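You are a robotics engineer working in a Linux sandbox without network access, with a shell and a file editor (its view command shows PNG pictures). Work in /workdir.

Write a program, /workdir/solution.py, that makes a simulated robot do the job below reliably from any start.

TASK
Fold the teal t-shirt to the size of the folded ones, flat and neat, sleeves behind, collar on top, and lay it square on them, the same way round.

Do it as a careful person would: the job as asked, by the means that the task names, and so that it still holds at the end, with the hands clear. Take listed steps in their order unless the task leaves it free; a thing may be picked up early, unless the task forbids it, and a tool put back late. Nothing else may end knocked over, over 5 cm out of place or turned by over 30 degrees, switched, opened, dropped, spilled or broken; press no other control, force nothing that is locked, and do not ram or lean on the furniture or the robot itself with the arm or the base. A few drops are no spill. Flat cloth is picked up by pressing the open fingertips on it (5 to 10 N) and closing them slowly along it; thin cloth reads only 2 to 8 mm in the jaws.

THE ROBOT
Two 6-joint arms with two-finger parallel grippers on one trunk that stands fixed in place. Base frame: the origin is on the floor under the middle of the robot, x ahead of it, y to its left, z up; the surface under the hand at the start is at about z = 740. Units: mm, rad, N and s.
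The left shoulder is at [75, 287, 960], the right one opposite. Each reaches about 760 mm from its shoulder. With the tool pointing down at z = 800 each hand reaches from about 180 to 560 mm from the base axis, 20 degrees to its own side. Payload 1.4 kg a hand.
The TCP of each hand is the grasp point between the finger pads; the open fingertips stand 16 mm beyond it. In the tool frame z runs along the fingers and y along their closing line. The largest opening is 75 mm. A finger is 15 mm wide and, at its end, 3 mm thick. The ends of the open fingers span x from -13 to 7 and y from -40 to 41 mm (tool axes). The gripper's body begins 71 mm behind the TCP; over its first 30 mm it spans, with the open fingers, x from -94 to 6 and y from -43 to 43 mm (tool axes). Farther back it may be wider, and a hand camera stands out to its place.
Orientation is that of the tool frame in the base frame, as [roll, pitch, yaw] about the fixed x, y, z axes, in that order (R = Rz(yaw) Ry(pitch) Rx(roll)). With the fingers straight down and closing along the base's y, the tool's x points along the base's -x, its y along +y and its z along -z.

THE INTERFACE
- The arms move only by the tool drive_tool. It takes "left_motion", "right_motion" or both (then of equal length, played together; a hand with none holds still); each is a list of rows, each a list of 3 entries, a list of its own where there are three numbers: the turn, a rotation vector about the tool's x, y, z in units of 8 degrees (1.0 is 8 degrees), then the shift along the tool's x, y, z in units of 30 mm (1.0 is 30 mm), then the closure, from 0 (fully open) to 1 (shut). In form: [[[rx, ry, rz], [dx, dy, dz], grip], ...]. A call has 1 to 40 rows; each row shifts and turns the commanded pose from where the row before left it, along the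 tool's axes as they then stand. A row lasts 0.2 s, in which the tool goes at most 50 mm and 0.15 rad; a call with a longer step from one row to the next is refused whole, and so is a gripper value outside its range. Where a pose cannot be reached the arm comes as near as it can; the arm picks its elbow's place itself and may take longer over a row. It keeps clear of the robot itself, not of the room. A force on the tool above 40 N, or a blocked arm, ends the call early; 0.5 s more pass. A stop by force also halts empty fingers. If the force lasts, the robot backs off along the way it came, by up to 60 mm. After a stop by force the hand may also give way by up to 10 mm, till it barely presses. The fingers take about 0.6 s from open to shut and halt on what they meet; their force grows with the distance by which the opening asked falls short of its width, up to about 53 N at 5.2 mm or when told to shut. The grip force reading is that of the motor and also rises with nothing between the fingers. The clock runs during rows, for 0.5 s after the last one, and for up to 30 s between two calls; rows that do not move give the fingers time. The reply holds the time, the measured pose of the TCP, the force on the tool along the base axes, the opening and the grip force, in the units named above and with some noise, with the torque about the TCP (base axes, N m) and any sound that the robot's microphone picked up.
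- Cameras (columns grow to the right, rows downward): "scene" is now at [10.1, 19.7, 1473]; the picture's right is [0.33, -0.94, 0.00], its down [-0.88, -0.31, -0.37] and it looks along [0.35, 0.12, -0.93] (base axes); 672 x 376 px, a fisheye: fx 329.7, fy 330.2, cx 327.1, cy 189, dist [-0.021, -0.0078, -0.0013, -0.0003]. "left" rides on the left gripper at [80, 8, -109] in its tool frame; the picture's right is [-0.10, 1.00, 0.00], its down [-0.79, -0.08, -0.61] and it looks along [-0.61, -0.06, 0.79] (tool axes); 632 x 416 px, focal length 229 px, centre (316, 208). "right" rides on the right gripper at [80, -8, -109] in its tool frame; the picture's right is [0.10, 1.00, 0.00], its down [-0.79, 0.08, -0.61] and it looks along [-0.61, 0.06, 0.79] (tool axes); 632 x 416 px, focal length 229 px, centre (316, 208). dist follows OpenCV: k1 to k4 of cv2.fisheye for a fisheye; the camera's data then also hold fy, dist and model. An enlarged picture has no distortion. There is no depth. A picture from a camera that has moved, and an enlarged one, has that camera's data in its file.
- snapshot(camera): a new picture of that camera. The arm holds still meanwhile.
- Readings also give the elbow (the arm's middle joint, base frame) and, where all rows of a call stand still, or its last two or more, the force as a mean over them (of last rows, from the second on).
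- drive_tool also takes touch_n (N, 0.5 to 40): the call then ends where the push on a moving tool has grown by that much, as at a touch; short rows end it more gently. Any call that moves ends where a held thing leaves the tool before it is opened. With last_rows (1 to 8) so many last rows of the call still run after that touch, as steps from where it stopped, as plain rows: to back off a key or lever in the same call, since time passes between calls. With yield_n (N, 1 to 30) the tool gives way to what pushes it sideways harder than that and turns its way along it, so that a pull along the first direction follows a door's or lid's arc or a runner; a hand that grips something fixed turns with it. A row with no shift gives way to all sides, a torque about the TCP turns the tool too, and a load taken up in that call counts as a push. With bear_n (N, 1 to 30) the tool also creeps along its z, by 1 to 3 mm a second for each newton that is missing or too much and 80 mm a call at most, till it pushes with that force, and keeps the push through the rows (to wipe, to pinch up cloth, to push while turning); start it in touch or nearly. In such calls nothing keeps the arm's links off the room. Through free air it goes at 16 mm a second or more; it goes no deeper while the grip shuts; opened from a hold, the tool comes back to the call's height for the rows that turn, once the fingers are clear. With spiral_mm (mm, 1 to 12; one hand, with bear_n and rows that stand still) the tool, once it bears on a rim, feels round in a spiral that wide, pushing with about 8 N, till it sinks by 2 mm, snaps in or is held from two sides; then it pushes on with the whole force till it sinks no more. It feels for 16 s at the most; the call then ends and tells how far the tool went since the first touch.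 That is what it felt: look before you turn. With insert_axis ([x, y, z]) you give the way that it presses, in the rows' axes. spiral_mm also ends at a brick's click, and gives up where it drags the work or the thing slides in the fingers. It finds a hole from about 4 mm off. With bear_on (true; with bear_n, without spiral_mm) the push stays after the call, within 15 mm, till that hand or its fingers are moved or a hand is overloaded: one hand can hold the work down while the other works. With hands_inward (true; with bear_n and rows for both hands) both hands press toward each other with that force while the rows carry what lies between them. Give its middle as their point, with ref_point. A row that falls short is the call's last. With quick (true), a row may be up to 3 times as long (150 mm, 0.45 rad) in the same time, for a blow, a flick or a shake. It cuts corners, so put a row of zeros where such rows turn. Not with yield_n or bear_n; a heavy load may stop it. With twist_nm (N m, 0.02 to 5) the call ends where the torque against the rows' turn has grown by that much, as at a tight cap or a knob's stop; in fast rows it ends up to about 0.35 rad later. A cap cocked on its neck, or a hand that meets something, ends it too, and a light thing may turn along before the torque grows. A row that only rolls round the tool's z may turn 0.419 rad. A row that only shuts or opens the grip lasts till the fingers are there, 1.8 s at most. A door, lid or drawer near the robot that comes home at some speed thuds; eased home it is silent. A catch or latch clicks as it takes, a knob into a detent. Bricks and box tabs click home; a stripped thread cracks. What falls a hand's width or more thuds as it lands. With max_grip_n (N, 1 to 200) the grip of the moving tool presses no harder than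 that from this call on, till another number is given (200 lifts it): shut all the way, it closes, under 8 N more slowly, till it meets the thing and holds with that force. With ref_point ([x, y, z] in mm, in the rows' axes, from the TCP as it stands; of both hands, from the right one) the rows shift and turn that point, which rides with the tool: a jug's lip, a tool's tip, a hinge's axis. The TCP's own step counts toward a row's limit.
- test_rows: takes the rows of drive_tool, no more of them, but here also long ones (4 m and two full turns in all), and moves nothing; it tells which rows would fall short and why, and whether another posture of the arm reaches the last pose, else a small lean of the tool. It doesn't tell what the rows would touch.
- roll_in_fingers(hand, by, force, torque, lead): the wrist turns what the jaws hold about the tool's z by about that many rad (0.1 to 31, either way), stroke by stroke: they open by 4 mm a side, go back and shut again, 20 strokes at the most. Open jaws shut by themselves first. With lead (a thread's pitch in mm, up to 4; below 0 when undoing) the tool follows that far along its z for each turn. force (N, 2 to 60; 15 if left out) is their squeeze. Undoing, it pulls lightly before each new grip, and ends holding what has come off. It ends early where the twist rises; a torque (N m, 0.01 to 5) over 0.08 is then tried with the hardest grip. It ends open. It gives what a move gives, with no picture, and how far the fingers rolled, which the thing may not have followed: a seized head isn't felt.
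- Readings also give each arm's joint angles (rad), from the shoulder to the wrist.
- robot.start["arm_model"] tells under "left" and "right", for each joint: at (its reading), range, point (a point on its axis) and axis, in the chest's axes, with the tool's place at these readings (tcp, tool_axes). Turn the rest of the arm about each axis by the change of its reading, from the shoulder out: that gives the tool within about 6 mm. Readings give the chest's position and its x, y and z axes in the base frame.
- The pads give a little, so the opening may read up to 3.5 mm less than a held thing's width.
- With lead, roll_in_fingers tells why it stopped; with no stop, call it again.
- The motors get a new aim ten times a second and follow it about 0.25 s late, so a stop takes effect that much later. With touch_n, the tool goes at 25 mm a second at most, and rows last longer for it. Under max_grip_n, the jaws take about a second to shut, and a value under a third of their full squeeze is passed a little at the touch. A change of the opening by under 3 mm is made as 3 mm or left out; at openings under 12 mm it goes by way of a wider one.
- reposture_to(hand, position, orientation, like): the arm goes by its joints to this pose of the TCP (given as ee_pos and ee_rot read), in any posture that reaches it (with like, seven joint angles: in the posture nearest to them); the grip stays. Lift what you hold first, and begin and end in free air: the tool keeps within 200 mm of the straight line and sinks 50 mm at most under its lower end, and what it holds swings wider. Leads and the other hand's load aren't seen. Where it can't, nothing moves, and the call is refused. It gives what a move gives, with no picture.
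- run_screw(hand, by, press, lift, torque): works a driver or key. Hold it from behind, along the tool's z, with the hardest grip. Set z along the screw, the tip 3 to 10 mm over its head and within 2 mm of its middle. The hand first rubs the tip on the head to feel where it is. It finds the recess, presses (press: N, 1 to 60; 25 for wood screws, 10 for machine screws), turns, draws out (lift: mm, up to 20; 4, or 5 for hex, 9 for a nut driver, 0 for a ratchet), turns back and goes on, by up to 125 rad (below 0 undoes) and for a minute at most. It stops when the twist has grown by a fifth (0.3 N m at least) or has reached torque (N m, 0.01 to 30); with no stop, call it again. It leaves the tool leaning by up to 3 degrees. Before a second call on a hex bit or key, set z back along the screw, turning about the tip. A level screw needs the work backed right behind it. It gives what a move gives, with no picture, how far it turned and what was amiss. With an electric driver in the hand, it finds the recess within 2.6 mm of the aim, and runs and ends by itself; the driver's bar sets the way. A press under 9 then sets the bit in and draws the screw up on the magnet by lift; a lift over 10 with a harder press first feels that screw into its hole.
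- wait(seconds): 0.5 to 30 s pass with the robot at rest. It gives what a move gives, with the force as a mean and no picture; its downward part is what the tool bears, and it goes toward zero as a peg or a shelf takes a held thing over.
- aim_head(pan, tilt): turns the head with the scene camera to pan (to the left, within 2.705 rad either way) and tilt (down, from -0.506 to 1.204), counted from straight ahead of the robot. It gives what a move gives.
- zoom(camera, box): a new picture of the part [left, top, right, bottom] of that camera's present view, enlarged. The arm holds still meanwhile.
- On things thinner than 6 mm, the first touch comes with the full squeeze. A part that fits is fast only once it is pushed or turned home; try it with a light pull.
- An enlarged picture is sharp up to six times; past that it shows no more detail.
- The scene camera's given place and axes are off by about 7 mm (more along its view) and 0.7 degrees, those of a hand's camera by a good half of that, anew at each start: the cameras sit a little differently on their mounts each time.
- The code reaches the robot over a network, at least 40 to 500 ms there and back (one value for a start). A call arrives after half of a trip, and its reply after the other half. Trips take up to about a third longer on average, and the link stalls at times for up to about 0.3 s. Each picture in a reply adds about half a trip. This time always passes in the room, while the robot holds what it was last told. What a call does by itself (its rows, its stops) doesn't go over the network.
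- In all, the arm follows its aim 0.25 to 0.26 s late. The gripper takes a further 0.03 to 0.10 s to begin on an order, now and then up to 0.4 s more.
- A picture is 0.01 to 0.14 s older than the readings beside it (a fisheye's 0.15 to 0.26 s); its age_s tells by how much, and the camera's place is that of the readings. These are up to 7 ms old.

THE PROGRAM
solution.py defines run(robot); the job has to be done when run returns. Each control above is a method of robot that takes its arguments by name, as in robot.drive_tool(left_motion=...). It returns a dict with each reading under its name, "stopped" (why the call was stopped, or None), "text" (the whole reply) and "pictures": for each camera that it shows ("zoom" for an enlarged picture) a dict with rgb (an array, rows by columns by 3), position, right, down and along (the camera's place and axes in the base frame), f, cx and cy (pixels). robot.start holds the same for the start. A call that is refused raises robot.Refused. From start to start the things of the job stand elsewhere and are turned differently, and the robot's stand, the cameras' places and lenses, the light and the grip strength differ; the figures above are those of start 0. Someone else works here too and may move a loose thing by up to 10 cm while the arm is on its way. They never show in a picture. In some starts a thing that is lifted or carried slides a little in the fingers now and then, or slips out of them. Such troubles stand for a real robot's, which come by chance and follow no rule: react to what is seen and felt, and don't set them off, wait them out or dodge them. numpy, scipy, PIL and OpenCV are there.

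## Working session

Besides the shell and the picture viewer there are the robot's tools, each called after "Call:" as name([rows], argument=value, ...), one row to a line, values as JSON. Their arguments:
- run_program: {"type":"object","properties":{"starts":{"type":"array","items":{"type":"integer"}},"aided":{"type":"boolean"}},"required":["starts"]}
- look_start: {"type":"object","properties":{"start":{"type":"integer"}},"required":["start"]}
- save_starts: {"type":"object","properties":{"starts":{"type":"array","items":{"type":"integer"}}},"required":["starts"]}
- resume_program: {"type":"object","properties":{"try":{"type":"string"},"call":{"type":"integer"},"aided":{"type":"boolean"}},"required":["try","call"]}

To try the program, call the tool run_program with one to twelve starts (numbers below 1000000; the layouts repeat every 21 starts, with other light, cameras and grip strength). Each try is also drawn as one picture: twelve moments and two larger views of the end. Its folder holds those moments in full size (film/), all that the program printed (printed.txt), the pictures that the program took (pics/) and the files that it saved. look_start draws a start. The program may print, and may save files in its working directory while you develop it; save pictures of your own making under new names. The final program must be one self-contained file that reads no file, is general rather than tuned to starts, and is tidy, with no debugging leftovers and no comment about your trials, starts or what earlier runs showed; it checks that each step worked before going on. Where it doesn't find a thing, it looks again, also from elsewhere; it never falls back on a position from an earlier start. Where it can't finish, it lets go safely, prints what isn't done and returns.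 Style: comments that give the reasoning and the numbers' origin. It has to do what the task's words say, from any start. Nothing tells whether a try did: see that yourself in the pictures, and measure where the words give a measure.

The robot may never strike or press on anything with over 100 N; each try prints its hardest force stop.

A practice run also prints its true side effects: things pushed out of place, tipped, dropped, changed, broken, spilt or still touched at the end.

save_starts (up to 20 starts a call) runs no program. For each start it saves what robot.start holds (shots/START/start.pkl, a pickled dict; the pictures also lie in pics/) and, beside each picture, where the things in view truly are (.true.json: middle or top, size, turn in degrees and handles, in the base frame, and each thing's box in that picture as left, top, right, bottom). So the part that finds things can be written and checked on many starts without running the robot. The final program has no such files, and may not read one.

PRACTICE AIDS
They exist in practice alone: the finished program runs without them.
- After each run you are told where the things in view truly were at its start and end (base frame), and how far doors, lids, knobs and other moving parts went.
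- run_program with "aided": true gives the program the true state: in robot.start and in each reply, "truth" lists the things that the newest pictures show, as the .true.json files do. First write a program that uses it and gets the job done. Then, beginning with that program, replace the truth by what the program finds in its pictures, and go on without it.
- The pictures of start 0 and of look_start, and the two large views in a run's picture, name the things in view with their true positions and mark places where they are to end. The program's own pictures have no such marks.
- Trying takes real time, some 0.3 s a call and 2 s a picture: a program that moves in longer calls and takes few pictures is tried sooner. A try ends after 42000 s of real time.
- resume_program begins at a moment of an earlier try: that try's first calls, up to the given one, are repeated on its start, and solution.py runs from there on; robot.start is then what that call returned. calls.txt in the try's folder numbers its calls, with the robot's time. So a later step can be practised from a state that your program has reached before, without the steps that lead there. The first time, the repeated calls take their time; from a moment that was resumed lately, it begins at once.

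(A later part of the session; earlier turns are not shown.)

```bash
cd /workdir && ls dev && cmp dev/final.py solution.py && echo same && wc -l solution.py
```

```text
al.py
aligntest.py
att.py
att2.py
att3.py
base.py
base_F1.py
base_F2.py
coll.py
coll2.py
crop.py
ends.py
exp_aim.py
final.py
final_039.py
final_040.py
final_042.py
final_043.py
final_044.py
final_045.py
final_046.py
final_048.py
final_049.py
fit.py
geo.py
hang.py
held.py
hooks.py
job.py
job_019.py
job_024.py
job_F1.py
job_F2.py
kin.py
lay.py
lev.py
lib.py
mk.sh
mock.py
old
ops.py
over.py
packets.py
plain.py
regr.py
regtest.py
res_lay.py
resume.py
score.py
sheet.py
slips.py
spheres.npy
stage.py
strips.py
sub.py
tops.py
x1.py
x10.py
x11.py
x12.py
x13.py
x2.py
x3.py
x4.py
x5.py
x6.py
x7.py
x8.py
x9.py
same
1160 solution.py
```

```bash
cd /workdir && sed -n 1,420p dev/final.py
```

```text
"""Folds the teal t-shirt and lays it on the pile of folded ones.

The shirt lies flat on its front, hem toward the robot. The folded ones lie front up with the
collar away from the robot. So the shirt has to be turned over, but not round:

1. Its right side is folded in, with the sleeve.
2. That crease is carried over to the left. This rolls the shirt onto its other side and sleeve
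   and leaves a strip, front up.
3. The strip is lifted by its waist, so that it hangs in two halves, and is laid on the pile from
   the far edge toward the robot: the hem's half below, the collar's half on top. It is pulled into
   line with the pile before the hands let go.

Step 3 takes both hands, and the left one doesn't reach far to the right. Where needed, the pile is
slid within its reach first, and is pushed back to its place at the end.

Units are mm, N and degrees. Places are those of a map drawn from the head camera. Each hand is
tied to that map by its own camera, so the head camera's error drops out.
"""
import cv2
import numpy as np
from scipy import ndimage
from scipy.optimize import least_squares, minimize
from scipy.spatial.transform import Rotation
from scipy.stats import siegelslopes

HANDS = ('left', 'right')
SIDE = {'left': 1, 'right': -1}
UP = np.array([0., 0., 1.])

TABLE = 740.
CLOTH = TABLE + 4       # top of the flat shirt: two plies
PILE_TOP = TABLE + 42   # two folded shirts of 21 mm each
PACKET = PILE_TOP + 13  # height of the outline of the shirt once it lies folded on them


class Trouble(Exception):
    """The job can't go on."""


class Again(Trouble):
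    """A step went wrong, but left the shirt so that the step can be begun anew."""


# ---------------------------------------------------------------------------------- geometry

DOWN = np.diag([-1., 1., -1.])  # the tool's axes with the fingers down, closing along y


def attitude(yaw, pitch=0., roll=0.):
    """Tool axes. From DOWN, pitch swings the fingers ahead and roll to the left; yaw turns all."""
    return Rotation.from_euler('ZXY', [yaw, roll, -pitch], degrees=True).as_matrix() @ DOWN


def angles(axes):
    """The inverse of attitude."""
    yaw, roll, pitch = Rotation.from_matrix(axes @ DOWN).as_euler('ZXY', degrees=True)
    return np.array([yaw, -pitch, roll])


def rotvec(matrix):
    return Rotation.from_matrix(matrix).as_rotvec()


def rotmat(vector):
    return Rotation.from_rotvec(vector).as_matrix()


def fractions(n):
    """n even steps from just after 0 to 1."""
    return np.linspace(0, 1, int(n) + 1)[1:]


class Frame:
    """A place and a direction on the table: u runs toward a shirt's collar, v to the left."""

    def __init__(self, origin, angle):
        self.origin, self.angle = np.array([origin[0], origin[1], 0.]), angle
        c, s = np.cos(np.radians(angle)), np.sin(np.radians(angle))
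        self.u, self.v = np.array([c, s, 0.]), np.array([-s, c, 0.])

    def at(self, u, v, z=0.):
        return self.origin + u * self.u + v * self.v + z * UP

    def local(self, points):
        d = np.asarray(points)[..., :2] - self.origin[:2]
        return np.stack([d @ self.u[:2], d @ self.v[:2]], -1)


def box_frame(points):
    """The middle of the smallest rectangle round the points, with u the axis nearest to ahead."""
    centre, _, angle = cv2.minAreaRect(points.astype(np.float32))
    return Frame(centre, (angle + 45) % 90 - 45)


def far_end(frame, points):
    """The frame, moved along u to the farthest of the points."""
    return Frame(frame.at(frame.local(points)[:, 0].max(), 0), frame.angle)


# ---------------------------------------------------------------------------------- the arms

TIP = 16.  # the fingertips stand this far beyond the TCP; all poses below are theirs

# From the robot's arm model: each arm's upright first axis, and the lengths of its two long links.
BASE = {'left': np.array([60., 300., 960.]), 'right': np.array([60., -300., 960.])}
UPPER_ARM, FOREARM = 264., 252.2
# Corners of the gripper's body and camera, and the middle of the fingers (tool axes, from the TCP).
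BODY = np.array([(x, y, z) for x in (6, -94) for y in (-43, 43) for z in (-71, -101, -130)]
                + [(x, y, z) for x in (65, 95) for y in (-22, 22) for z in (-95, -125)]
                + [(-3, y, -35) for y in (-14, 14)], float)
# Upper front edge of the plate that the arms stand on. It hides the nearest part of the table.
PLATE_X, PLATE_Z = 167., 852.
CRUISE = 850.  # open fingertips pass over the pile with the shirt on it at this height
# Where the arms leave the head camera a clear view of the shirt and the pile.
PARK = {'left': (np.array([290., 440., 880.]), (0, 0, 0)),
        'right': (np.array([270., -620., 880.]), (-30, 0, 0))}


def margins(hand, tip, axes):
    """How far a pose is from each limit (rad, or 200 mm as one); all are positive if it will do.

    The arm is solved in its own upright plane, with the offsets of the robot's arm model.
    """
    x, z = axes[:, 0], axes[:, 2]
    tcp = tip - TIP * z
    wrist = tcp - 166.3 * z - 44 * x - BASE[hand]
    out = np.array([wrist[0], wrist[1], 0.]) / np.hypot(wrist[0], wrist[1])
    dip = np.arctan2(z @ out, z[2]) % (2 * np.pi)
    r, h = wrist @ out - 74 * np.sin(dip) - 20, wrist[2] - 74 * np.cos(dip)
    span = np.hypot(r, h)
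    cosine = (span ** 2 - UPPER_ARM ** 2 - FOREARM ** 2) / (2 * UPPER_ARM * FOREARM)
    elbow = np.arccos(np.clip(cosine, -1, .995))
    shoulder = np.arctan2(r, h) - np.arctan2(FOREARM * np.sin(elbow),
                                             UPPER_ARM + FOREARM * np.cos(elbow))
    bend = dip - shoulder - elbow - np.arctan2(60, 245)
    unrolled = np.cos(dip) * out - np.sin(dip) * UP
    roll = np.arctan2(np.cross(unrolled, x) @ z, unrolled @ x)
    body = tcp + BODY @ axes.T
    dx, dz = body[:, 0] - PLATE_X, body[:, 2] - PLATE_Z
    plate = np.where((dx > 0) & (dz > 0), np.hypot(dx, dz), np.maximum(dx, dz))
    # The soft joints trail their aim: stay 0.1 rad inside their ranges, 16 mm short of a stretched
    # arm, 24 mm off the plate and 10 mm over the table.
    joints = [(UPPER_ARM + FOREARM - span - 16) / 200, 1.466 - abs(bend), 1.98 - abs(roll)]
    return np.concatenate([joints, (plate - 24) / 200, (body[:-2, 2] - TABLE - 10) / 200])


class Arms:
    """Moves the fingertips along paths on the map.

    A way is a list of (tip, (yaw, pitch, roll), opening): what is wished for. A path is the same
    with axes that the arm can take in place of the angles. An opening of None keeps the grip.
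    """

    def __init__(self, robot):
        self.robot, self.state = robot, robot.start
        self.aim = {h: self.reading(h) for h in HANDS}
        self.opening = {h: self.width(h) for h in HANDS}
        # The shift and the turn that take a hand's reading to its true pose on the map.
        self.bias = {h: (np.zeros(3), np.eye(3)) for h in HANDS}

    def call(self, name, **arguments):
        try:
            reply = getattr(self.robot, name)(**arguments)
        except self.robot.Refused as refusal:
            raise Trouble(f'{name} was refused: {refusal}') from refusal
        if 'left_ee_pos' in reply:
            self.state = reply
        return reply

    def width(self, h):
        return self.state[h + '_gripper_width']

    def holds(self, h):
        """Empty jaws read under 0.5 mm, a pinch of cloth 2 to 8."""
        return self.opening[h] == 0 and self.width(h) > 1

    def reading(self, h):
        axes = Rotation.from_euler('xyz', self.state[h + '_ee_rot']).as_matrix()
        return np.array(self.state[h + '_ee_pos']) + TIP * axes[:, 2], axes

    def on_map(self, h, tip, axes):
        shift, turn = self.bias[h]
        return tip + shift, turn @ axes

    def actual(self, h):
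        return self.on_map(h, *self.reading(h))

    def planned(self, h):
        return self.on_map(h, *self.aim[h])

    def forget_tilt(self, h):
        """Drops the parts of the bias that change most from one posture to another."""
        self.bias[h] = (self.bias[h][0] * [1, 1, 0], np.eye(3))

    def touched(self, h, z):
        """The fingertips rest on something whose height is known."""
        shift, turn = self.bias[h]
        self.bias[h] = (shift + UP * (z - self.actual(h)[0][2]), turn)

    def feasible(self, h, tip, wish, weights=(1, 1, 1), guess=None):
        """The angles nearest to the wish with which the hand can be at tip."""
        wish, weights = np.array(wish, float), np.array(weights) / max(weights)
        shift, turn = self.bias[h]

        def room(change):
            return margins(h, tip - shift, turn.T @ attitude(*(wish + np.degrees(change))))

        if room(np.zeros(3)).min() >= 0:
            return wish
        start = np.zeros(3) if guess is None else np.radians(guess - wish)
        best = minimize(lambda change: weights @ change ** 2, start, method='SLSQP',
                        constraints={'type': 'ineq', 'fun': room}, bounds=[(-1.5, 1.5)] * 3,
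                        options={'maxiter': 80, 'ftol': 1e-8})
        return wish + np.degrees(best.x)

    def plan(self, ways, weights=(1, 1, 1)):
        """Turns ways into paths; weights tell how much yaw, pitch and roll matter."""
        paths = {}
        for h, way in ways.items():
            paths[h], guess = [], None
            for tip, wish, opening in way:
                guess = self.feasible(h, tip, wish, weights, guess)
                paths[h].append((tip, attitude(*guess), opening))
        return paths

    def rows(self, paths, step):
        """drive_tool's rows for the paths, in step with each other, and the aim after each row."""
        last = {h: self.aim[h] for h in paths}
        rows, aims = {h: [] for h in paths}, {h: [] for h in paths}
        for k in range(max(map(len, paths.values()))):
            legs = {}
            for h, path in paths.items():
                tip, axes, opening = path[min(k, len(path) - 1)]
                shift, turn = self.bias[h]
                legs[h] = (tip - shift - last[h][0], rotvec(last[h][1].T @ turn.T @ axes),
                           self.opening[h] if opening is None else opening)
            # A row may turn 0.15 rad at most.
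            parts = 1 + int(max(max(np.linalg.norm(move) / step, np.linalg.norm(spin) / .13)
                                for move, spin, _ in legs.values()))
            for h, (move, spin, opening) in legs.items():
                for _ in range(parts):
                    tip, axes = last[h]
                    last[h] = (tip + move / parts, axes @ rotmat(spin / parts))
                    shift = axes.T @ (move / parts - TIP * (last[h][1] - axes)[:, 2])
                    rows[h].append([(spin / parts / np.radians(8)).tolist(), (shift / 30).tolist(),
                                    float(np.clip(1 - opening / 75, 0, 1))])
                    aims[h].append((*last[h], opening))
        return rows, aims

    def drive(self, paths, step=45., **options):
        """Runs the paths at step mm a row at most; tells whether they were run to their end."""
        rows, aims = self.rows(paths, step)
        for i in range(0, max(map(len, rows.values())), 40):
            motions = {h + '_motion': rows[h][i:i + 40] for h in paths}
            reply = self.call('drive_tool', **motions, **options)
            short = bool(reply['stopped']) or 'out of reach' in reply['text']
            for h in paths:
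                tip, axes, self.opening[h] = aims[h][i:i + 40][-1]
                if 'bear_n' in options:
                    # The aim has crept along the fingers, to 0.7 mm a newton beyond the hand.
                    crept = (self.reading(h)[0] - tip) @ axes[:, 2] + .7 * options['bear_n']
                    tip = tip + crept * axes[:, 2]
                # After a stop the robot goes on from where the hand has got to.
                self.aim[h] = self.reading(h) if short else (tip, axes)
            if short:
                return False
        return True

    def must(self, paths, **options):
        if not self.drive(paths, **options):
            raise Again('a move was cut short')

    def stay(self, openings, **options):
        """Works the fingers through a list of openings for each hand, where the hand stands."""
        paths = {h: [(*self.planned(h), w) for w in ws] for h, ws in openings.items()}
        return self.drive(paths, **options)

    def unstretched(self, h, tip, axes, opening, weights):
        """The same pose, unless it is out of reach: then with the hand pointing farther out."""
        shift, turn = self.bias[h]
        if margins(h, tip - shift, turn.T @ axes)[0] < -.01:
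            axes = attitude(*self.feasible(h, tip, angles(axes), weights))
        return tip, axes, opening

    def settle(self, paths, weights=(1, 1, 1), tolerance=2.5, tries=2, mask=(1, 1, 1)):
        """Aims beyond the paths' ends by as much as the soft joints have fallen short of them."""
        for _ in range(tries):
            nudges = {}
            for h, path in paths.items():
                (tip, axes), (aim, aim_axes) = self.actual(h), self.planned(h)
                miss, skew = (path[-1][0] - tip) * mask, rotvec(path[-1][1] @ axes.T)
                if np.linalg.norm(miss) > tolerance or np.linalg.norm(skew) > .02:
                    turned = rotmat(skew) @ aim_axes
                    nudges[h] = [self.unstretched(h, aim + miss, turned, None, weights)]
            if not nudges:
                return
            self.drive(nudges)

    def track(self, paths, weights, parts=1):
        """Runs the paths in parts, aiming each higher by the sag that it begins with.

        Most of the sag is the arm's weight and lasts. What the hand lags sideways is mostly
        friction, which turns with the motion, so only half of that is made up for.
        """
        ends = np.linspace(0, len(paths['left']), parts + 1).astype(int)
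        old = None
        for first, last in zip(ends, ends[1:]):
            new = {h: np.clip(self.planned(h)[0] - self.actual(h)[0], -45, 45) * [.5, .5, 1]
                   for h in paths}
            old, ramp = old or new, min(3, last - first)
            self.must({h: [self.unstretched(h, tip + old[h] + (new[h] - old[h]) * min(1, k / ramp),
                                            axes, opening, weights)
                           for k, (tip, axes, opening) in enumerate(path[first:last], 1)]
                       for h, path in paths.items()})
            old = new

    def travel(self, goals):
        """Takes empty hands to (tip, angles, opening): high up, on an arc round each arm's base."""
        ways = {}
        for h, (tip, wish, opening) in goals.items():
            start, axes = self.planned(h)
            first, ways[h] = angles(axes), []
            ends = np.array([complex(*(p - BASE[h])[:2]) for p in (start, tip)])
            distance = abs(ends[1] - ends[0])
            if distance <= 70:
                continue
            if start[2] < CRUISE - 20:
                ways[h].append((np.array([*start[:2], CRUISE]), first, None))
            for t in fractions(1 + distance // 80):
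                radius, bearing, z = (np.interp(t, (0, 1), pair) for pair in (
                    abs(ends), np.angle(ends), np.maximum([start[2], tip[2]], CRUISE)))
                point = Frame(BASE[h], np.degrees(bearing)).at(radius, 0, z)
                ways[h].append((point, first + (np.array(wish) - first) * t, opening))
        arcs, ends = self.plan(ways), self.plan({h: [goal] for h, goal in goals.items()})
        self.must({h: arcs[h] + ends[h] for h in goals})

    def park(self, hands=HANDS):
        self.travel({h: (*PARK[h], None) for h in hands})


# ---------------------------------------------------------------------------------- seeing

MAP_X, MAP_Y = np.arange(100., 900.), np.arange(-750., 650.)  # the table, at 1 mm a pixel


def project(camera, points):
    d = np.asarray(points, float) - camera['position']
    x, y, z = d @ camera['right'], d @ camera['down'], d @ camera['along']
    if camera.get('model') == 'fisheye':
        r = np.hypot(x, y) + 1e-9
        t = np.arctan2(r, z)
        t = t * np.polyval([*camera['dist'][::-1], 1], t ** 2)
        x, y = camera['f'] * t * x / r, camera['fy'] * t * y / r
    else:
        x, y = camera['f'] * x / z, camera['f'] * y / z
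    return np.stack([camera['cx'] + x, camera['cy'] + y], -1)


def sightlines(camera, pixels):
    x, y = ((pixels - [camera['cx'], camera['cy']]) / camera['f']).T
    rays = camera['along'] + np.outer(x, camera['right']) + np.outer(y, camera['down'])
    return rays / np.linalg.norm(rays, axis=1)[:, None]


def top_view(camera, z):
    """The picture redrawn on the map, as if all in it lay at height z."""
    x, y = np.meshgrid(MAP_X, MAP_Y, indexing='ij')
    pixels = project(camera, np.stack([x, y, np.full_like(x, z)], -1)).astype(np.float32)
    return cv2.remap(camera['rgb'], pixels[..., 0], pixels[..., 1], cv2.INTER_LINEAR)


def map_points(pixels):
    return pixels[:, ::-1] + [MAP_X[0], MAP_Y[0]]


def morph(mask, operation, size):
    return cv2.morphologyEx(mask.astype(np.uint8), operation, np.ones((size, size), np.uint8))


def rims(mask, least_area):
    """The borders of the patches in a mask, largest first."""
    found = cv2.findContours(mask, cv2.RETR_EXTERNAL, cv2.CHAIN_APPROX_NONE)[0]
    return [rim[:, 0] for rim in sorted(found, key=cv2.contourArea, reverse=True)
            if cv2.contourArea(rim) > least_area]


def teal_mask(rgb):
    """Where the shirt is, and where no dark part of the robot is near that may hide its edge.

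    Colours are taken relative to the table's, the brightest red in view, so that the light and
    the camera's cast drop out.
    """
    smooth = cv2.GaussianBlur(rgb, (3, 3), 0).astype(np.float32)
    red, cool = smooth[..., 0], smooth[..., 1:].mean(2)
    table = red > .75 * np.percentile(red[red > 0], 90)
    teal = cool > 1.36 * np.median(cool[table] / red[table]) * red + 3
    dark = morph(~teal & (red < .42 * np.median(red[table])), cv2.MORPH_OPEN, 5)
    # The shadow along a thick edge is as dark as the robot, but nowhere as wide.
    patches = cv2.connectedComponents(dark)[1]
    robot = np.isin(patches, patches[morph(dark, cv2.MORPH_ERODE, 25) > 0])
    return morph(teal, cv2.MORPH_OPEN, 3), morph(robot, cv2.MORPH_DILATE, 15) == 0


def yellow_mask(rgb):
    return rgb[..., 2] < .52 * rgb[..., 0]


def yellow_spots(rgb):
    """Middles of patches that may be the sun printed on the shirt's front, largest first."""
    yellow = morph(yellow_mask(rgb), cv2.MORPH_OPEN, 5)
    _, _, stats, centres = cv2.connectedComponentsWithStats(yellow)
    area = stats[:, cv2.CC_STAT_AREA]
    return np.array([centres[k] for k in np.argsort(-area) if 220 < area[k] < 6000]).reshape(-1, 2)


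class Outline:
    """The teal shirt on the map. Its edge lies at height z, give or take half its thickness."""

    def __init__(self, camera, z, thickness):
        self.heights = (z - thickness / 2, z + thickness / 2)
```

```bash
cd /workdir && sed -n 420,800p dev/final.py
```

```text
        self.heights = (z - thickness / 2, z + thickness / 2)
        self.view = top_view(camera, z)
        mask, clear = teal_mask(self.view)
        found = rims(morph(mask, cv2.MORPH_CLOSE, 5), 8000)  # a fifth of a folded shirt
        if not found:
            raise Again("the teal shirt isn't in view")
        rim = found[0]
        self.points, self.clear = map_points(rim), clear[rim[:, 1], rim[:, 0]]
        mask = cv2.fillPoly(np.zeros_like(mask), [rim], 1)
        outside, inside = (cv2.distanceTransform(m, cv2.DIST_L2, 5) for m in (1 - mask, mask))
        self.field = ndimage.gaussian_filter(outside - inside, 1.5)
        spots = map_points(yellow_spots(top_view(camera, self.heights[1])))
        self.sun = spots[self.distance(spots) < -40][:1]  # empty while the back is up

    def distance(self, points):
        """From the edge; negative inside."""
        where = [points[:, 0] - MAP_X[0], points[:, 1] - MAP_Y[0]]
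        return ndimage.map_coordinates(self.field, where, order=1, mode='nearest')

    def across(self, frame, u):
        """v of the right and of the left edge at u."""
        uv = frame.local(self.points)
        row = uv[abs(uv[:, 0] - u) < 8, 1]
        if not len(row):
            raise Again("the shirt doesn't lie as this step needs it")
        return np.array([row.min(), row.max()])


def find_pile(camera):
    """The frame and the (length, width) of the white shirt on top of the pile, or None."""
    view = cv2.GaussianBlur(top_view(camera, PILE_TOP - 9), (5, 5), 0).astype(np.float32) + 1
    red, blueness = view[..., 0], view[..., 2] / view[..., 0]
    table = red > .75 * np.percentile(red[red > 5], 90)
    white = (blueness > 1.11 * np.median(blueness[table])) & (red > .55 * np.median(red[table]))
    best, best_fill = None, .8  # the robot's white arms don't fill a rectangle of that size
    for rim in rims(morph(morph(white, cv2.MORPH_CLOSE, 5), cv2.MORPH_OPEN, 15), 15000):
        frame = box_frame(map_points(rim))
        size = np.ptp(frame.local(map_points(rim)), axis=0)
        fill = cv2.contourArea(rim) / size.prod()
        if 150 < size.min() and size.max() < 290 and fill > best_fill:
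            # The white patch lacks the rounded, shaded rim (6 mm) and is 1.5 degrees askew.
            best, best_fill = (Frame(frame.origin, frame.angle - 1.5), size + 12), fill
    return best


def register(camera, tip, outline, bias):
    """A hand's bias: what lays the shirt's edge, as its camera sees it, onto the outline.

    Gives None if the two don't match.
    """
    mask, clear = teal_mask(camera['rgb'])
    # Seen from low down, the sun's rays may touch the edge. Their border isn't the shirt's.
    clear &= morph(morph(yellow_mask(camera['rgb']), cv2.MORPH_OPEN, 2), cv2.MORPH_DILATE, 13) == 0
    edge = np.vstack([np.zeros((0, 2), int), *rims(mask, 200)])
    in_picture = (edge > 2).all(1) & (edge < np.array(mask.shape[::-1]) - 3).all(1)
    rays = sightlines(camera, edge[in_picture & clear[edge[:, 1], edge[:, 0]]][::3])

    def cast(x, rays, z):
        turn = rotmat(x[3:])
        eye, rays = tip + turn @ (camera['position'] - tip) + x[:3], rays @ turn.T
        reach = (z - eye[2]) / np.minimum(rays[:, 2], -.05)
        return eye + rays * reach[:, None], reach, -rays[:, 2]

    x = np.concatenate([bias[0], rotvec(bias[1])])
    ground, reach, steep = cast(x, rays, outline.heights[0])
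    use = (ground[:, 0] > PLATE_X + 38) & (steep > .15)  # the map ends behind the plate
    if use.sum() < 30:
        return None
    # A pixel covers more of the table the farther off it is and the flatter it is seen.
    blur = (reach / camera['f'] + np.ptp(outline.heights) / 8) / np.maximum(steep, .1)
    rays, sigma = rays[use], .7 + blur[use]

    def gaps(x):
        return np.minimum(*(outline.distance(cast(x, rays, z)[0]) for z in outline.heights)) / sigma

    # A strip's long, straight edges say little about u. The sun does.
    suns = sightlines(camera, yellow_spots(camera['rgb']))
    if len(outline.sun):
        off = cast(x, suns, outline.heights[1])[0][:, :2] - outline.sun
        suns = suns[np.linalg.norm(off, axis=1) < 60]
    suns = suns[:len(outline.sun)]

    def residuals(x, weights):
        sun = (cast(x, suns, outline.heights[1])[0][:, :2] - outline.sun[:len(suns)]) / [1.5, 7]
        return np.concatenate([gaps(x) * weights, sun.ravel(), (x - [0, 0, 3, 0, 0, 0]) / spread])

    spread = np.array([15, 15, 5, .05, .05, .05])  # how far the readings are off, mm and rad
    share = np.sqrt(40 / max(len(rays), 120))      # neighbouring pixels err alike
    for scale in (30, 10, 3, 1.5, 1):              # stray points count less and less
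        x = least_squares(residuals, x, args=(share / np.hypot(1, gaps(x) / scale),),
                          x_scale=spread, jac='3-point', max_nfev=15).x
    if np.median(abs(gaps(x))) > 1.2 or np.hypot(*x[:2]) > 50:
        return None
    return x[:3], rotmat(x[3:])


def flat_frame(outline, side, half_width):
    """The frame at the middle of the hem, found from the side seam on the left (1) or right (-1)."""
    p = outline.points
    corner = p[np.argmax(p @ [-1, side])]
    d = p - corner
    seam = p[(15 < d[:, 0]) & (d[:, 0] < 200) & (abs(d[:, 1]) < 70)]  # up to below the sleeve
    if len(seam) < 100:
        raise Again("the shirt's side seam isn't found")
    dx, dy, x, y = cv2.fitLine(seam.astype(np.float32), cv2.DIST_HUBER, 0, .01, .01).ravel()
    frame = Frame((x, y), np.degrees(np.arctan(dy / dx)))
    return Frame(frame.at(frame.local(corner)[0], -side * half_width), frame.angle)


def strip_frame(outline):
    """The frame at the middle of the strip's collar end, along its middle line."""
    frame = box_frame(outline.points)
    for _ in range(2):
        u = frame.local(outline.points)[:, 0]
        us = np.linspace(u.min() + 30, u.max() - 60, 12)
        slope, v = siegelslopes([outline.across(frame, u).mean() for u in us], us)
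        frame = Frame(frame.at(0, v), frame.angle + np.degrees(slope))
    return far_end(frame, outline.points)


def packet_middle(outline, pile, length, width):
    """(u, v) of the folded shirt on the pile, while the hands hide its near end and left edge.

    A box with round corners is fitted to what shows of the collar end. The shoulders lie 13 mm
    short of the collar's points.
    """
    uv = pile.local(outline.points[outline.clear])
    if len(uv) < 100:
        raise Again("too little of the shirt is in view")
    top = uv[:, 0].max()
    uv = uv[uv[:, 0] > top - .55 * length][::2]  # nearer, the cloth rises to the hands
    shoulders, radius = length / 2 - 13, 20

    def gaps(x):
        u, v = (uv - x[:2]).T
        out = np.array([u - shoulders, abs(v) - x[2]]) + radius
        gap = np.hypot(*np.maximum(out, 0)) + np.minimum(out.max(0), 0) - radius
        return np.append(gap, np.full(12, (x[2] - width / 2) / 2))

    x = [top - length / 2, uv[:, 1].min() + width / 2, width / 2]
    least = [-np.inf, -np.inf, width / 2 - 4]  # an arm over the edge must not pass for the edge
    for scale in (12, 5):
        x = least_squares(gaps, x, loss='cauchy', f_scale=scale, bounds=(least, np.inf)).x
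    return x[:2]


# ---------------------------------------------------------------------------------- the job

HEAD_POSES = ((0., 1.1), (-.3, 1.1), (.3, 1.))  # pan and tilt; the first shows the whole table
FLARE = 18.  # the strip comes to lie this much wider at the shoulders once it has hung
# At the waist the jaws close along the strip. Their pitch keeps the two grippers apart; the left
# one needs more, since both cameras stand out to the left.
WAIST_PITCH = {'left': 34, 'right': -15}
SPREAD = 10.  # each hand aims this much farther out than it came down, to keep the fold taut
# Further outward pitch while the strip hangs. It swings the hanging sides inward, so that they
# don't flare; too much of it makes flutes. The left hand leans on out of the head camera's view.
SPLAY = {'left': (17, 22), 'right': (12, 12)}  # when lifted; when laid down
LOOSE_ROLL = (1, 1, .1)  # a hanging shirt doesn't mind how far the hands point ahead
LEVEL = (5, 1, 30)       # both fingertips have to touch


class Job:
    def __init__(self, robot):
        self.arms = Arms(robot)
        self.scene = self.shirt = None          # the head camera's picture; the shirt's outline
        self.pile = self.pile_size = None
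        self.home = None                        # the frame at the pile's far edge, before it is moved
        self.plate_x = None                     # the plate's edge on the map
        self.hem_x = None                       # the nearest that the hem may lie to the robot
        self.half_width = self.strip_width = None
        self.on_pile = False
        self.wary = True                        # whether to begin anew if the shirt seems moved

    # ------------------------------------------------------------------------------ looking

    def look(self, z, thickness, xs=(190, 780), ys=(-360, 440)):
        """Finds the shirt's outline in an enlarged picture of that part of the table."""
        corners = project(self.scene, [(x, y, z) for x in xs for y in ys])
        last = np.array(self.scene['rgb'].shape[1::-1]) - 1
        box = [int(k) for k in (*np.maximum(corners.min(0), 0), *np.minimum(corners.max(0), last))]
        camera = self.arms.call('zoom', camera='scene', box=box)['pictures']['zoom']
        self.shirt = Outline(camera, z, thickness)
        return self.shirt

    def look_on_pile(self):
        x, y, _ = self.pile.origin
        return self.look(PACKET, 2, (x - 190, x + 190), (y - 190, y + 190))

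    def see_pile(self):
        """Finds the pile; if it isn't seen, with the head turned elsewhere."""
        for pose in (None, *HEAD_POSES[1:], HEAD_POSES[0]):
            if pose:
                self.arms.call('aim_head', pan=pose[0], tilt=pose[1])
            self.scene = self.arms.call('snapshot', camera='scene')['pictures']['scene']
            found = find_pile(self.scene)
            if found:
                self.pile, self.pile_size = found
                return
        raise Trouble("the pile of folded shirts isn't found")

    def survey(self):
        """Finds the pile and the shirt, and how near the shirt may lie."""
        self.arms.park()
        for pan, tilt in HEAD_POSES:
            self.arms.call('aim_head', pan=pan, tilt=tilt)
            self.see_pile()
            try:
                shirt = self.look(CLOTH - 1, 2)
                break
            except Again:
                continue
        else:
            raise Trouble("the teal shirt isn't found")
        frame = flat_frame(shirt, 1, 0)
        self.half_width = np.mean([np.ptp(shirt.across(frame, u)) for u in (50, 100, 150)]) / 2 - 1
        length = np.ptp(frame.local(shirt.points)[:, 0])
        below_sleeves = np.ptp(shirt.across(frame, .4 * length)) < 2.2 * self.half_width
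        at_sleeves = np.ptp(shirt.across(frame, .75 * length)) > 2.5 * self.half_width
        if len(shirt.sun) or not (below_sleeves and at_sleeves):
            raise Trouble("the shirt doesn't lie flat on its front with the hem toward the robot")
        # The dark plate's edge tells how far the map is off in x. From 41 mm beyond it the hem is
        # in view and within a hand's reach; lying farther off, the shoulders would be out of reach.
        near = abs(MAP_X - PLATE_X) < 16
        view = top_view(self.scene, PLATE_Z)[near][:, abs(MAP_Y) < 200].max(2)
        edge = MAP_X[near][np.argmax(np.diff(np.median(view, axis=1)))] + .5
        self.plate_x = PLATE_X + 1.1 * (edge - PLATE_X)
        self.hem_x = self.plate_x + 41

    def sight(self, h):
        """Ties a hand that hovers over the shirt to the map."""
        arms = self.arms
        camera = arms.call('snapshot', camera=h)['pictures'][h]
        bias = register(camera, arms.reading(h)[0], self.shirt, arms.bias[h])
        if bias:
            arms.bias[h] = bias
        elif self.wary:
            raise Again("the shirt isn't where it was seen")

    # ------------------------------------------------------------------------------ handling

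    def slide(self, h, point, z, yaw, shift, turn, force):
        """Presses the open fingertips on a thing and slides it; it follows about 10 mm late."""
        arms = self.arms
        shift = shift * (1 + 10 / max(np.linalg.norm(shift), 10))
        arms.travel({h: (np.array([*point[:2], z + 45]), (yaw, 0, 0), 75)})
        if z == CLOTH:  # a finger beside the cloth, or a tilted hand, would leave it behind
            self.sight(h)
        arms.must(arms.plan({h: [(np.array([*point[:2], z + 12]), (yaw, 0, 0), 75)]}, LEVEL), step=20)
        arms.stay({h: [75] * 6}, bear_n=force)
        start = arms.planned(h)[0]
        way = [(start + shift * t, (yaw + turn * t, 0, 0), 75)
               for t in fractions(1 + max(np.linalg.norm(shift) / 9, abs(turn) / 2))]
        arms.drive(arms.plan({h: way}, LEVEL), bear_n=force)
        tip, axes = arms.planned(h)
        arms.drive({h: [(tip + 45 * UP, axes, 75)]}, step=20)
        arms.park([h])

    def pinch(self, spots, z, opening, force, good, least):
        """Pinches up the cloth. spots: hand -> (point, angles, direction farther onto the cloth).

        A pinch that reads under good is tried again, 5 mm farther in and a little harder; at the
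        last try least will do. Gives where the fingers came down.
        """
        arms = self.arms
        todo, landed = list(spots), {}
        for h in todo:
            arms.forget_tilt(h)
        for attempt, enough in enumerate((good, (good + least) / 2, least)):
            tips = {h: np.array([*spots[h][0][:2], z]) + 5 * attempt * spots[h][2] for h in todo}
            over = {h: tips[h] + 55 * UP for h in todo}
            arms.travel({h: (over[h], arms.feasible(h, over[h], spots[h][1], (5, 1, 3)), opening)
                         for h in todo})
            low = {}
            for h in todo:
                if not attempt:  # after a try the cloth no longer matches its outline
                    self.sight(h)
                # The last 14 mm are crept along the fingers, which may lean.
                axes = attitude(*arms.feasible(h, tips[h] + 14 * UP, spots[h][1], LEVEL))
                low[h] = [(tips[h] + 14 * UP - 8 * axes[:, 2] * [1, 1, 0], axes, opening)]
            arms.must(low, step=20)
            arms.settle(low, LEVEL, mask=(1, 1, 0))
            arms.stay({h: [opening] * 6 for h in todo}, bear_n=force + attempt)
            landed.update({h: arms.actual(h)[0] for h in todo})
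            # At 3.3 mm a row the cloth buckles up between the fingertips and doesn't slip.
            steps = {h: [*np.arange(opening - 3.3, 0, -3.3), 0, 0, 0] for h in todo}
            for _ in range(4):
                if arms.stay(steps, bear_n=force + attempt):
                    break
                # A stop takes the push off the cloth: build it up again before the jaws go on.
                steps = {h: [arms.width(h) * (arms.width(h) > 9)] * 5
                         + [*np.arange(arms.width(h) - 4, 9, -4), 0, 0] for h in todo}
            for h in todo:
                arms.touched(h, z)
            todo = [h for h in todo if not enough <= arms.width(h) < 14]
            if not todo:
                return landed
            arms.must({h: [(arms.planned(h)[0] + UP * rise, arms.planned(h)[1], w)
                           for rise, w in ((8, 0), (16, opening), (30, opening))] for h in todo})
        raise Again('the fingers get no hold of the cloth')

    def check_hold(self):
        if not all(map(self.arms.holds, HANDS)):
            raise Again('the cloth has slipped out of the fingers')

    def let_go(self, trail=np.zeros(3)):
        """Lowers what is held, drawing it out along trail so that it lies flat, and clears off."""
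        arms = self.arms
        floor = PILE_TOP + 35 if self.on_pile else CLOTH + 15
        ways = {}
        for h in filter(arms.holds, HANDS):
            tip, axes = arms.actual(h)
            drop = max(tip[2] - floor, 0)
            ways[h] = [(tip + (trail - UP) * drop * t, angles(axes), 0) for t in fractions(6)]
        if ways:
            arms.drive(arms.plan(ways), step=20)
        arms.stay({h: [30, 30] for h in HANDS})
        for h in HANDS:  # one by one, so that a hand that can't move doesn't hold up the other
            tip, axes = arms.planned(h)
            way = [(tip + t * np.array([0, 25 * SIDE[h], 50]), angles(axes), 30) for t in fractions(3)]
            arms.drive(arms.plan({h: way}))
        arms.park()

    # ------------------------------------------------------------------------------ the long folds

    def crease(self, h):
        """How far from the middle line the first crease is to lie, at that hand's end.

        It rolls outward by 12 mm as it is pinched, let go and hung. At the hem it is 12 mm farther
        in: wide sides don't swing open, and the lower half stays hidden under the upper.
        """
        return self.pile_size[1] / 2 - {'left': 24, 'right': 12}[h]

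    def place_shirt(self):
        """Draws the flat shirt to where both hands reach its right edge."""
        for _ in range(3):
            shirt = self.look(CLOTH - 1, 2)
            frame = flat_frame(shirt, 1, self.half_width)
            x, y, _ = frame.origin
            # The table's near edge may show between the hem and the plate: the colour changes there.
            rows = MAP_X < shirt.points[:, 0].min() - 8
            colour = np.median(shirt.view[rows][:, abs(MAP_Y - y) < 150].astype(float), axis=1) + 1
            other = np.flatnonzero(abs(colour / colour[-1] - 1).max(1) > .15)
            self.hem_x = max(self.hem_x, MAP_X[other.max(initial=0)] + 12)
            if x < self.hem_x + 25 and y > -25:
                return
            shift = np.array([min(self.hem_x - x, 0), max(15 - y, 0), 0])
            # Cloth can only be pulled, so the fingers press near the edge that leads.
            lead = frame.local(frame.origin + shift) / np.linalg.norm(shift)
            point = frame.at(218 + 160 * lead[0], (self.half_width - 55) * lead[1])
            self.slide('left', point, CLOTH, 0, shift, 0, force=7)
        self.look(CLOTH - 1, 2)

    def hold_right_edge(self, frame, near, far, plies):
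        """Pinches the right edge near the hem with the left hand and farther up with the right.

        The jaws close across the edge; near and far are (u, distance from the middle line) of
        their middles. Gives the same for where they came down.
        """
        def pinch(h, u, v):
            # A degree of roll for each ply sets the outer finger on the table, so that it doesn't
            # ride over the edge.
            spot = (frame.at(u, -v), (frame.angle, 0, plies), frame.v)
            landed = self.pinch({h: spot}, TABLE + 2 + plies, opening=40, force=8, good=2., least=1.5)
            return frame.local(landed[h]) * [1, -1]

        arms = self.arms
        held = {'left': pinch('left', *near)}
        # The left hand leans over toward its own side, out of the right arm's way.
        tip, axes = arms.planned('left')
        lean = (frame.angle + 5, 5, -38) - angles(axes)
        arms.must(arms.plan({'left': [(tip + 14 * UP * t, angles(axes) + lean * t, 0)
                                      for t in fractions(4)]}))
        held['right'] = pinch('right', *far)
        return held

    def swing(self, frame, arc, sweep):
        """Drags the held edge to arc(hand, 0), carries it to arc(hand, 1) and lets it go."""
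        arms = self.arms
        wish = {'left': np.array([frame.angle + 5, 5, -38]), 'right': np.array([frame.angle, 0, 10])}
        n = int(max(np.linalg.norm(arc('right', 0) - arms.planned('right')[0]) / 14, 6))
        drag = {}
```

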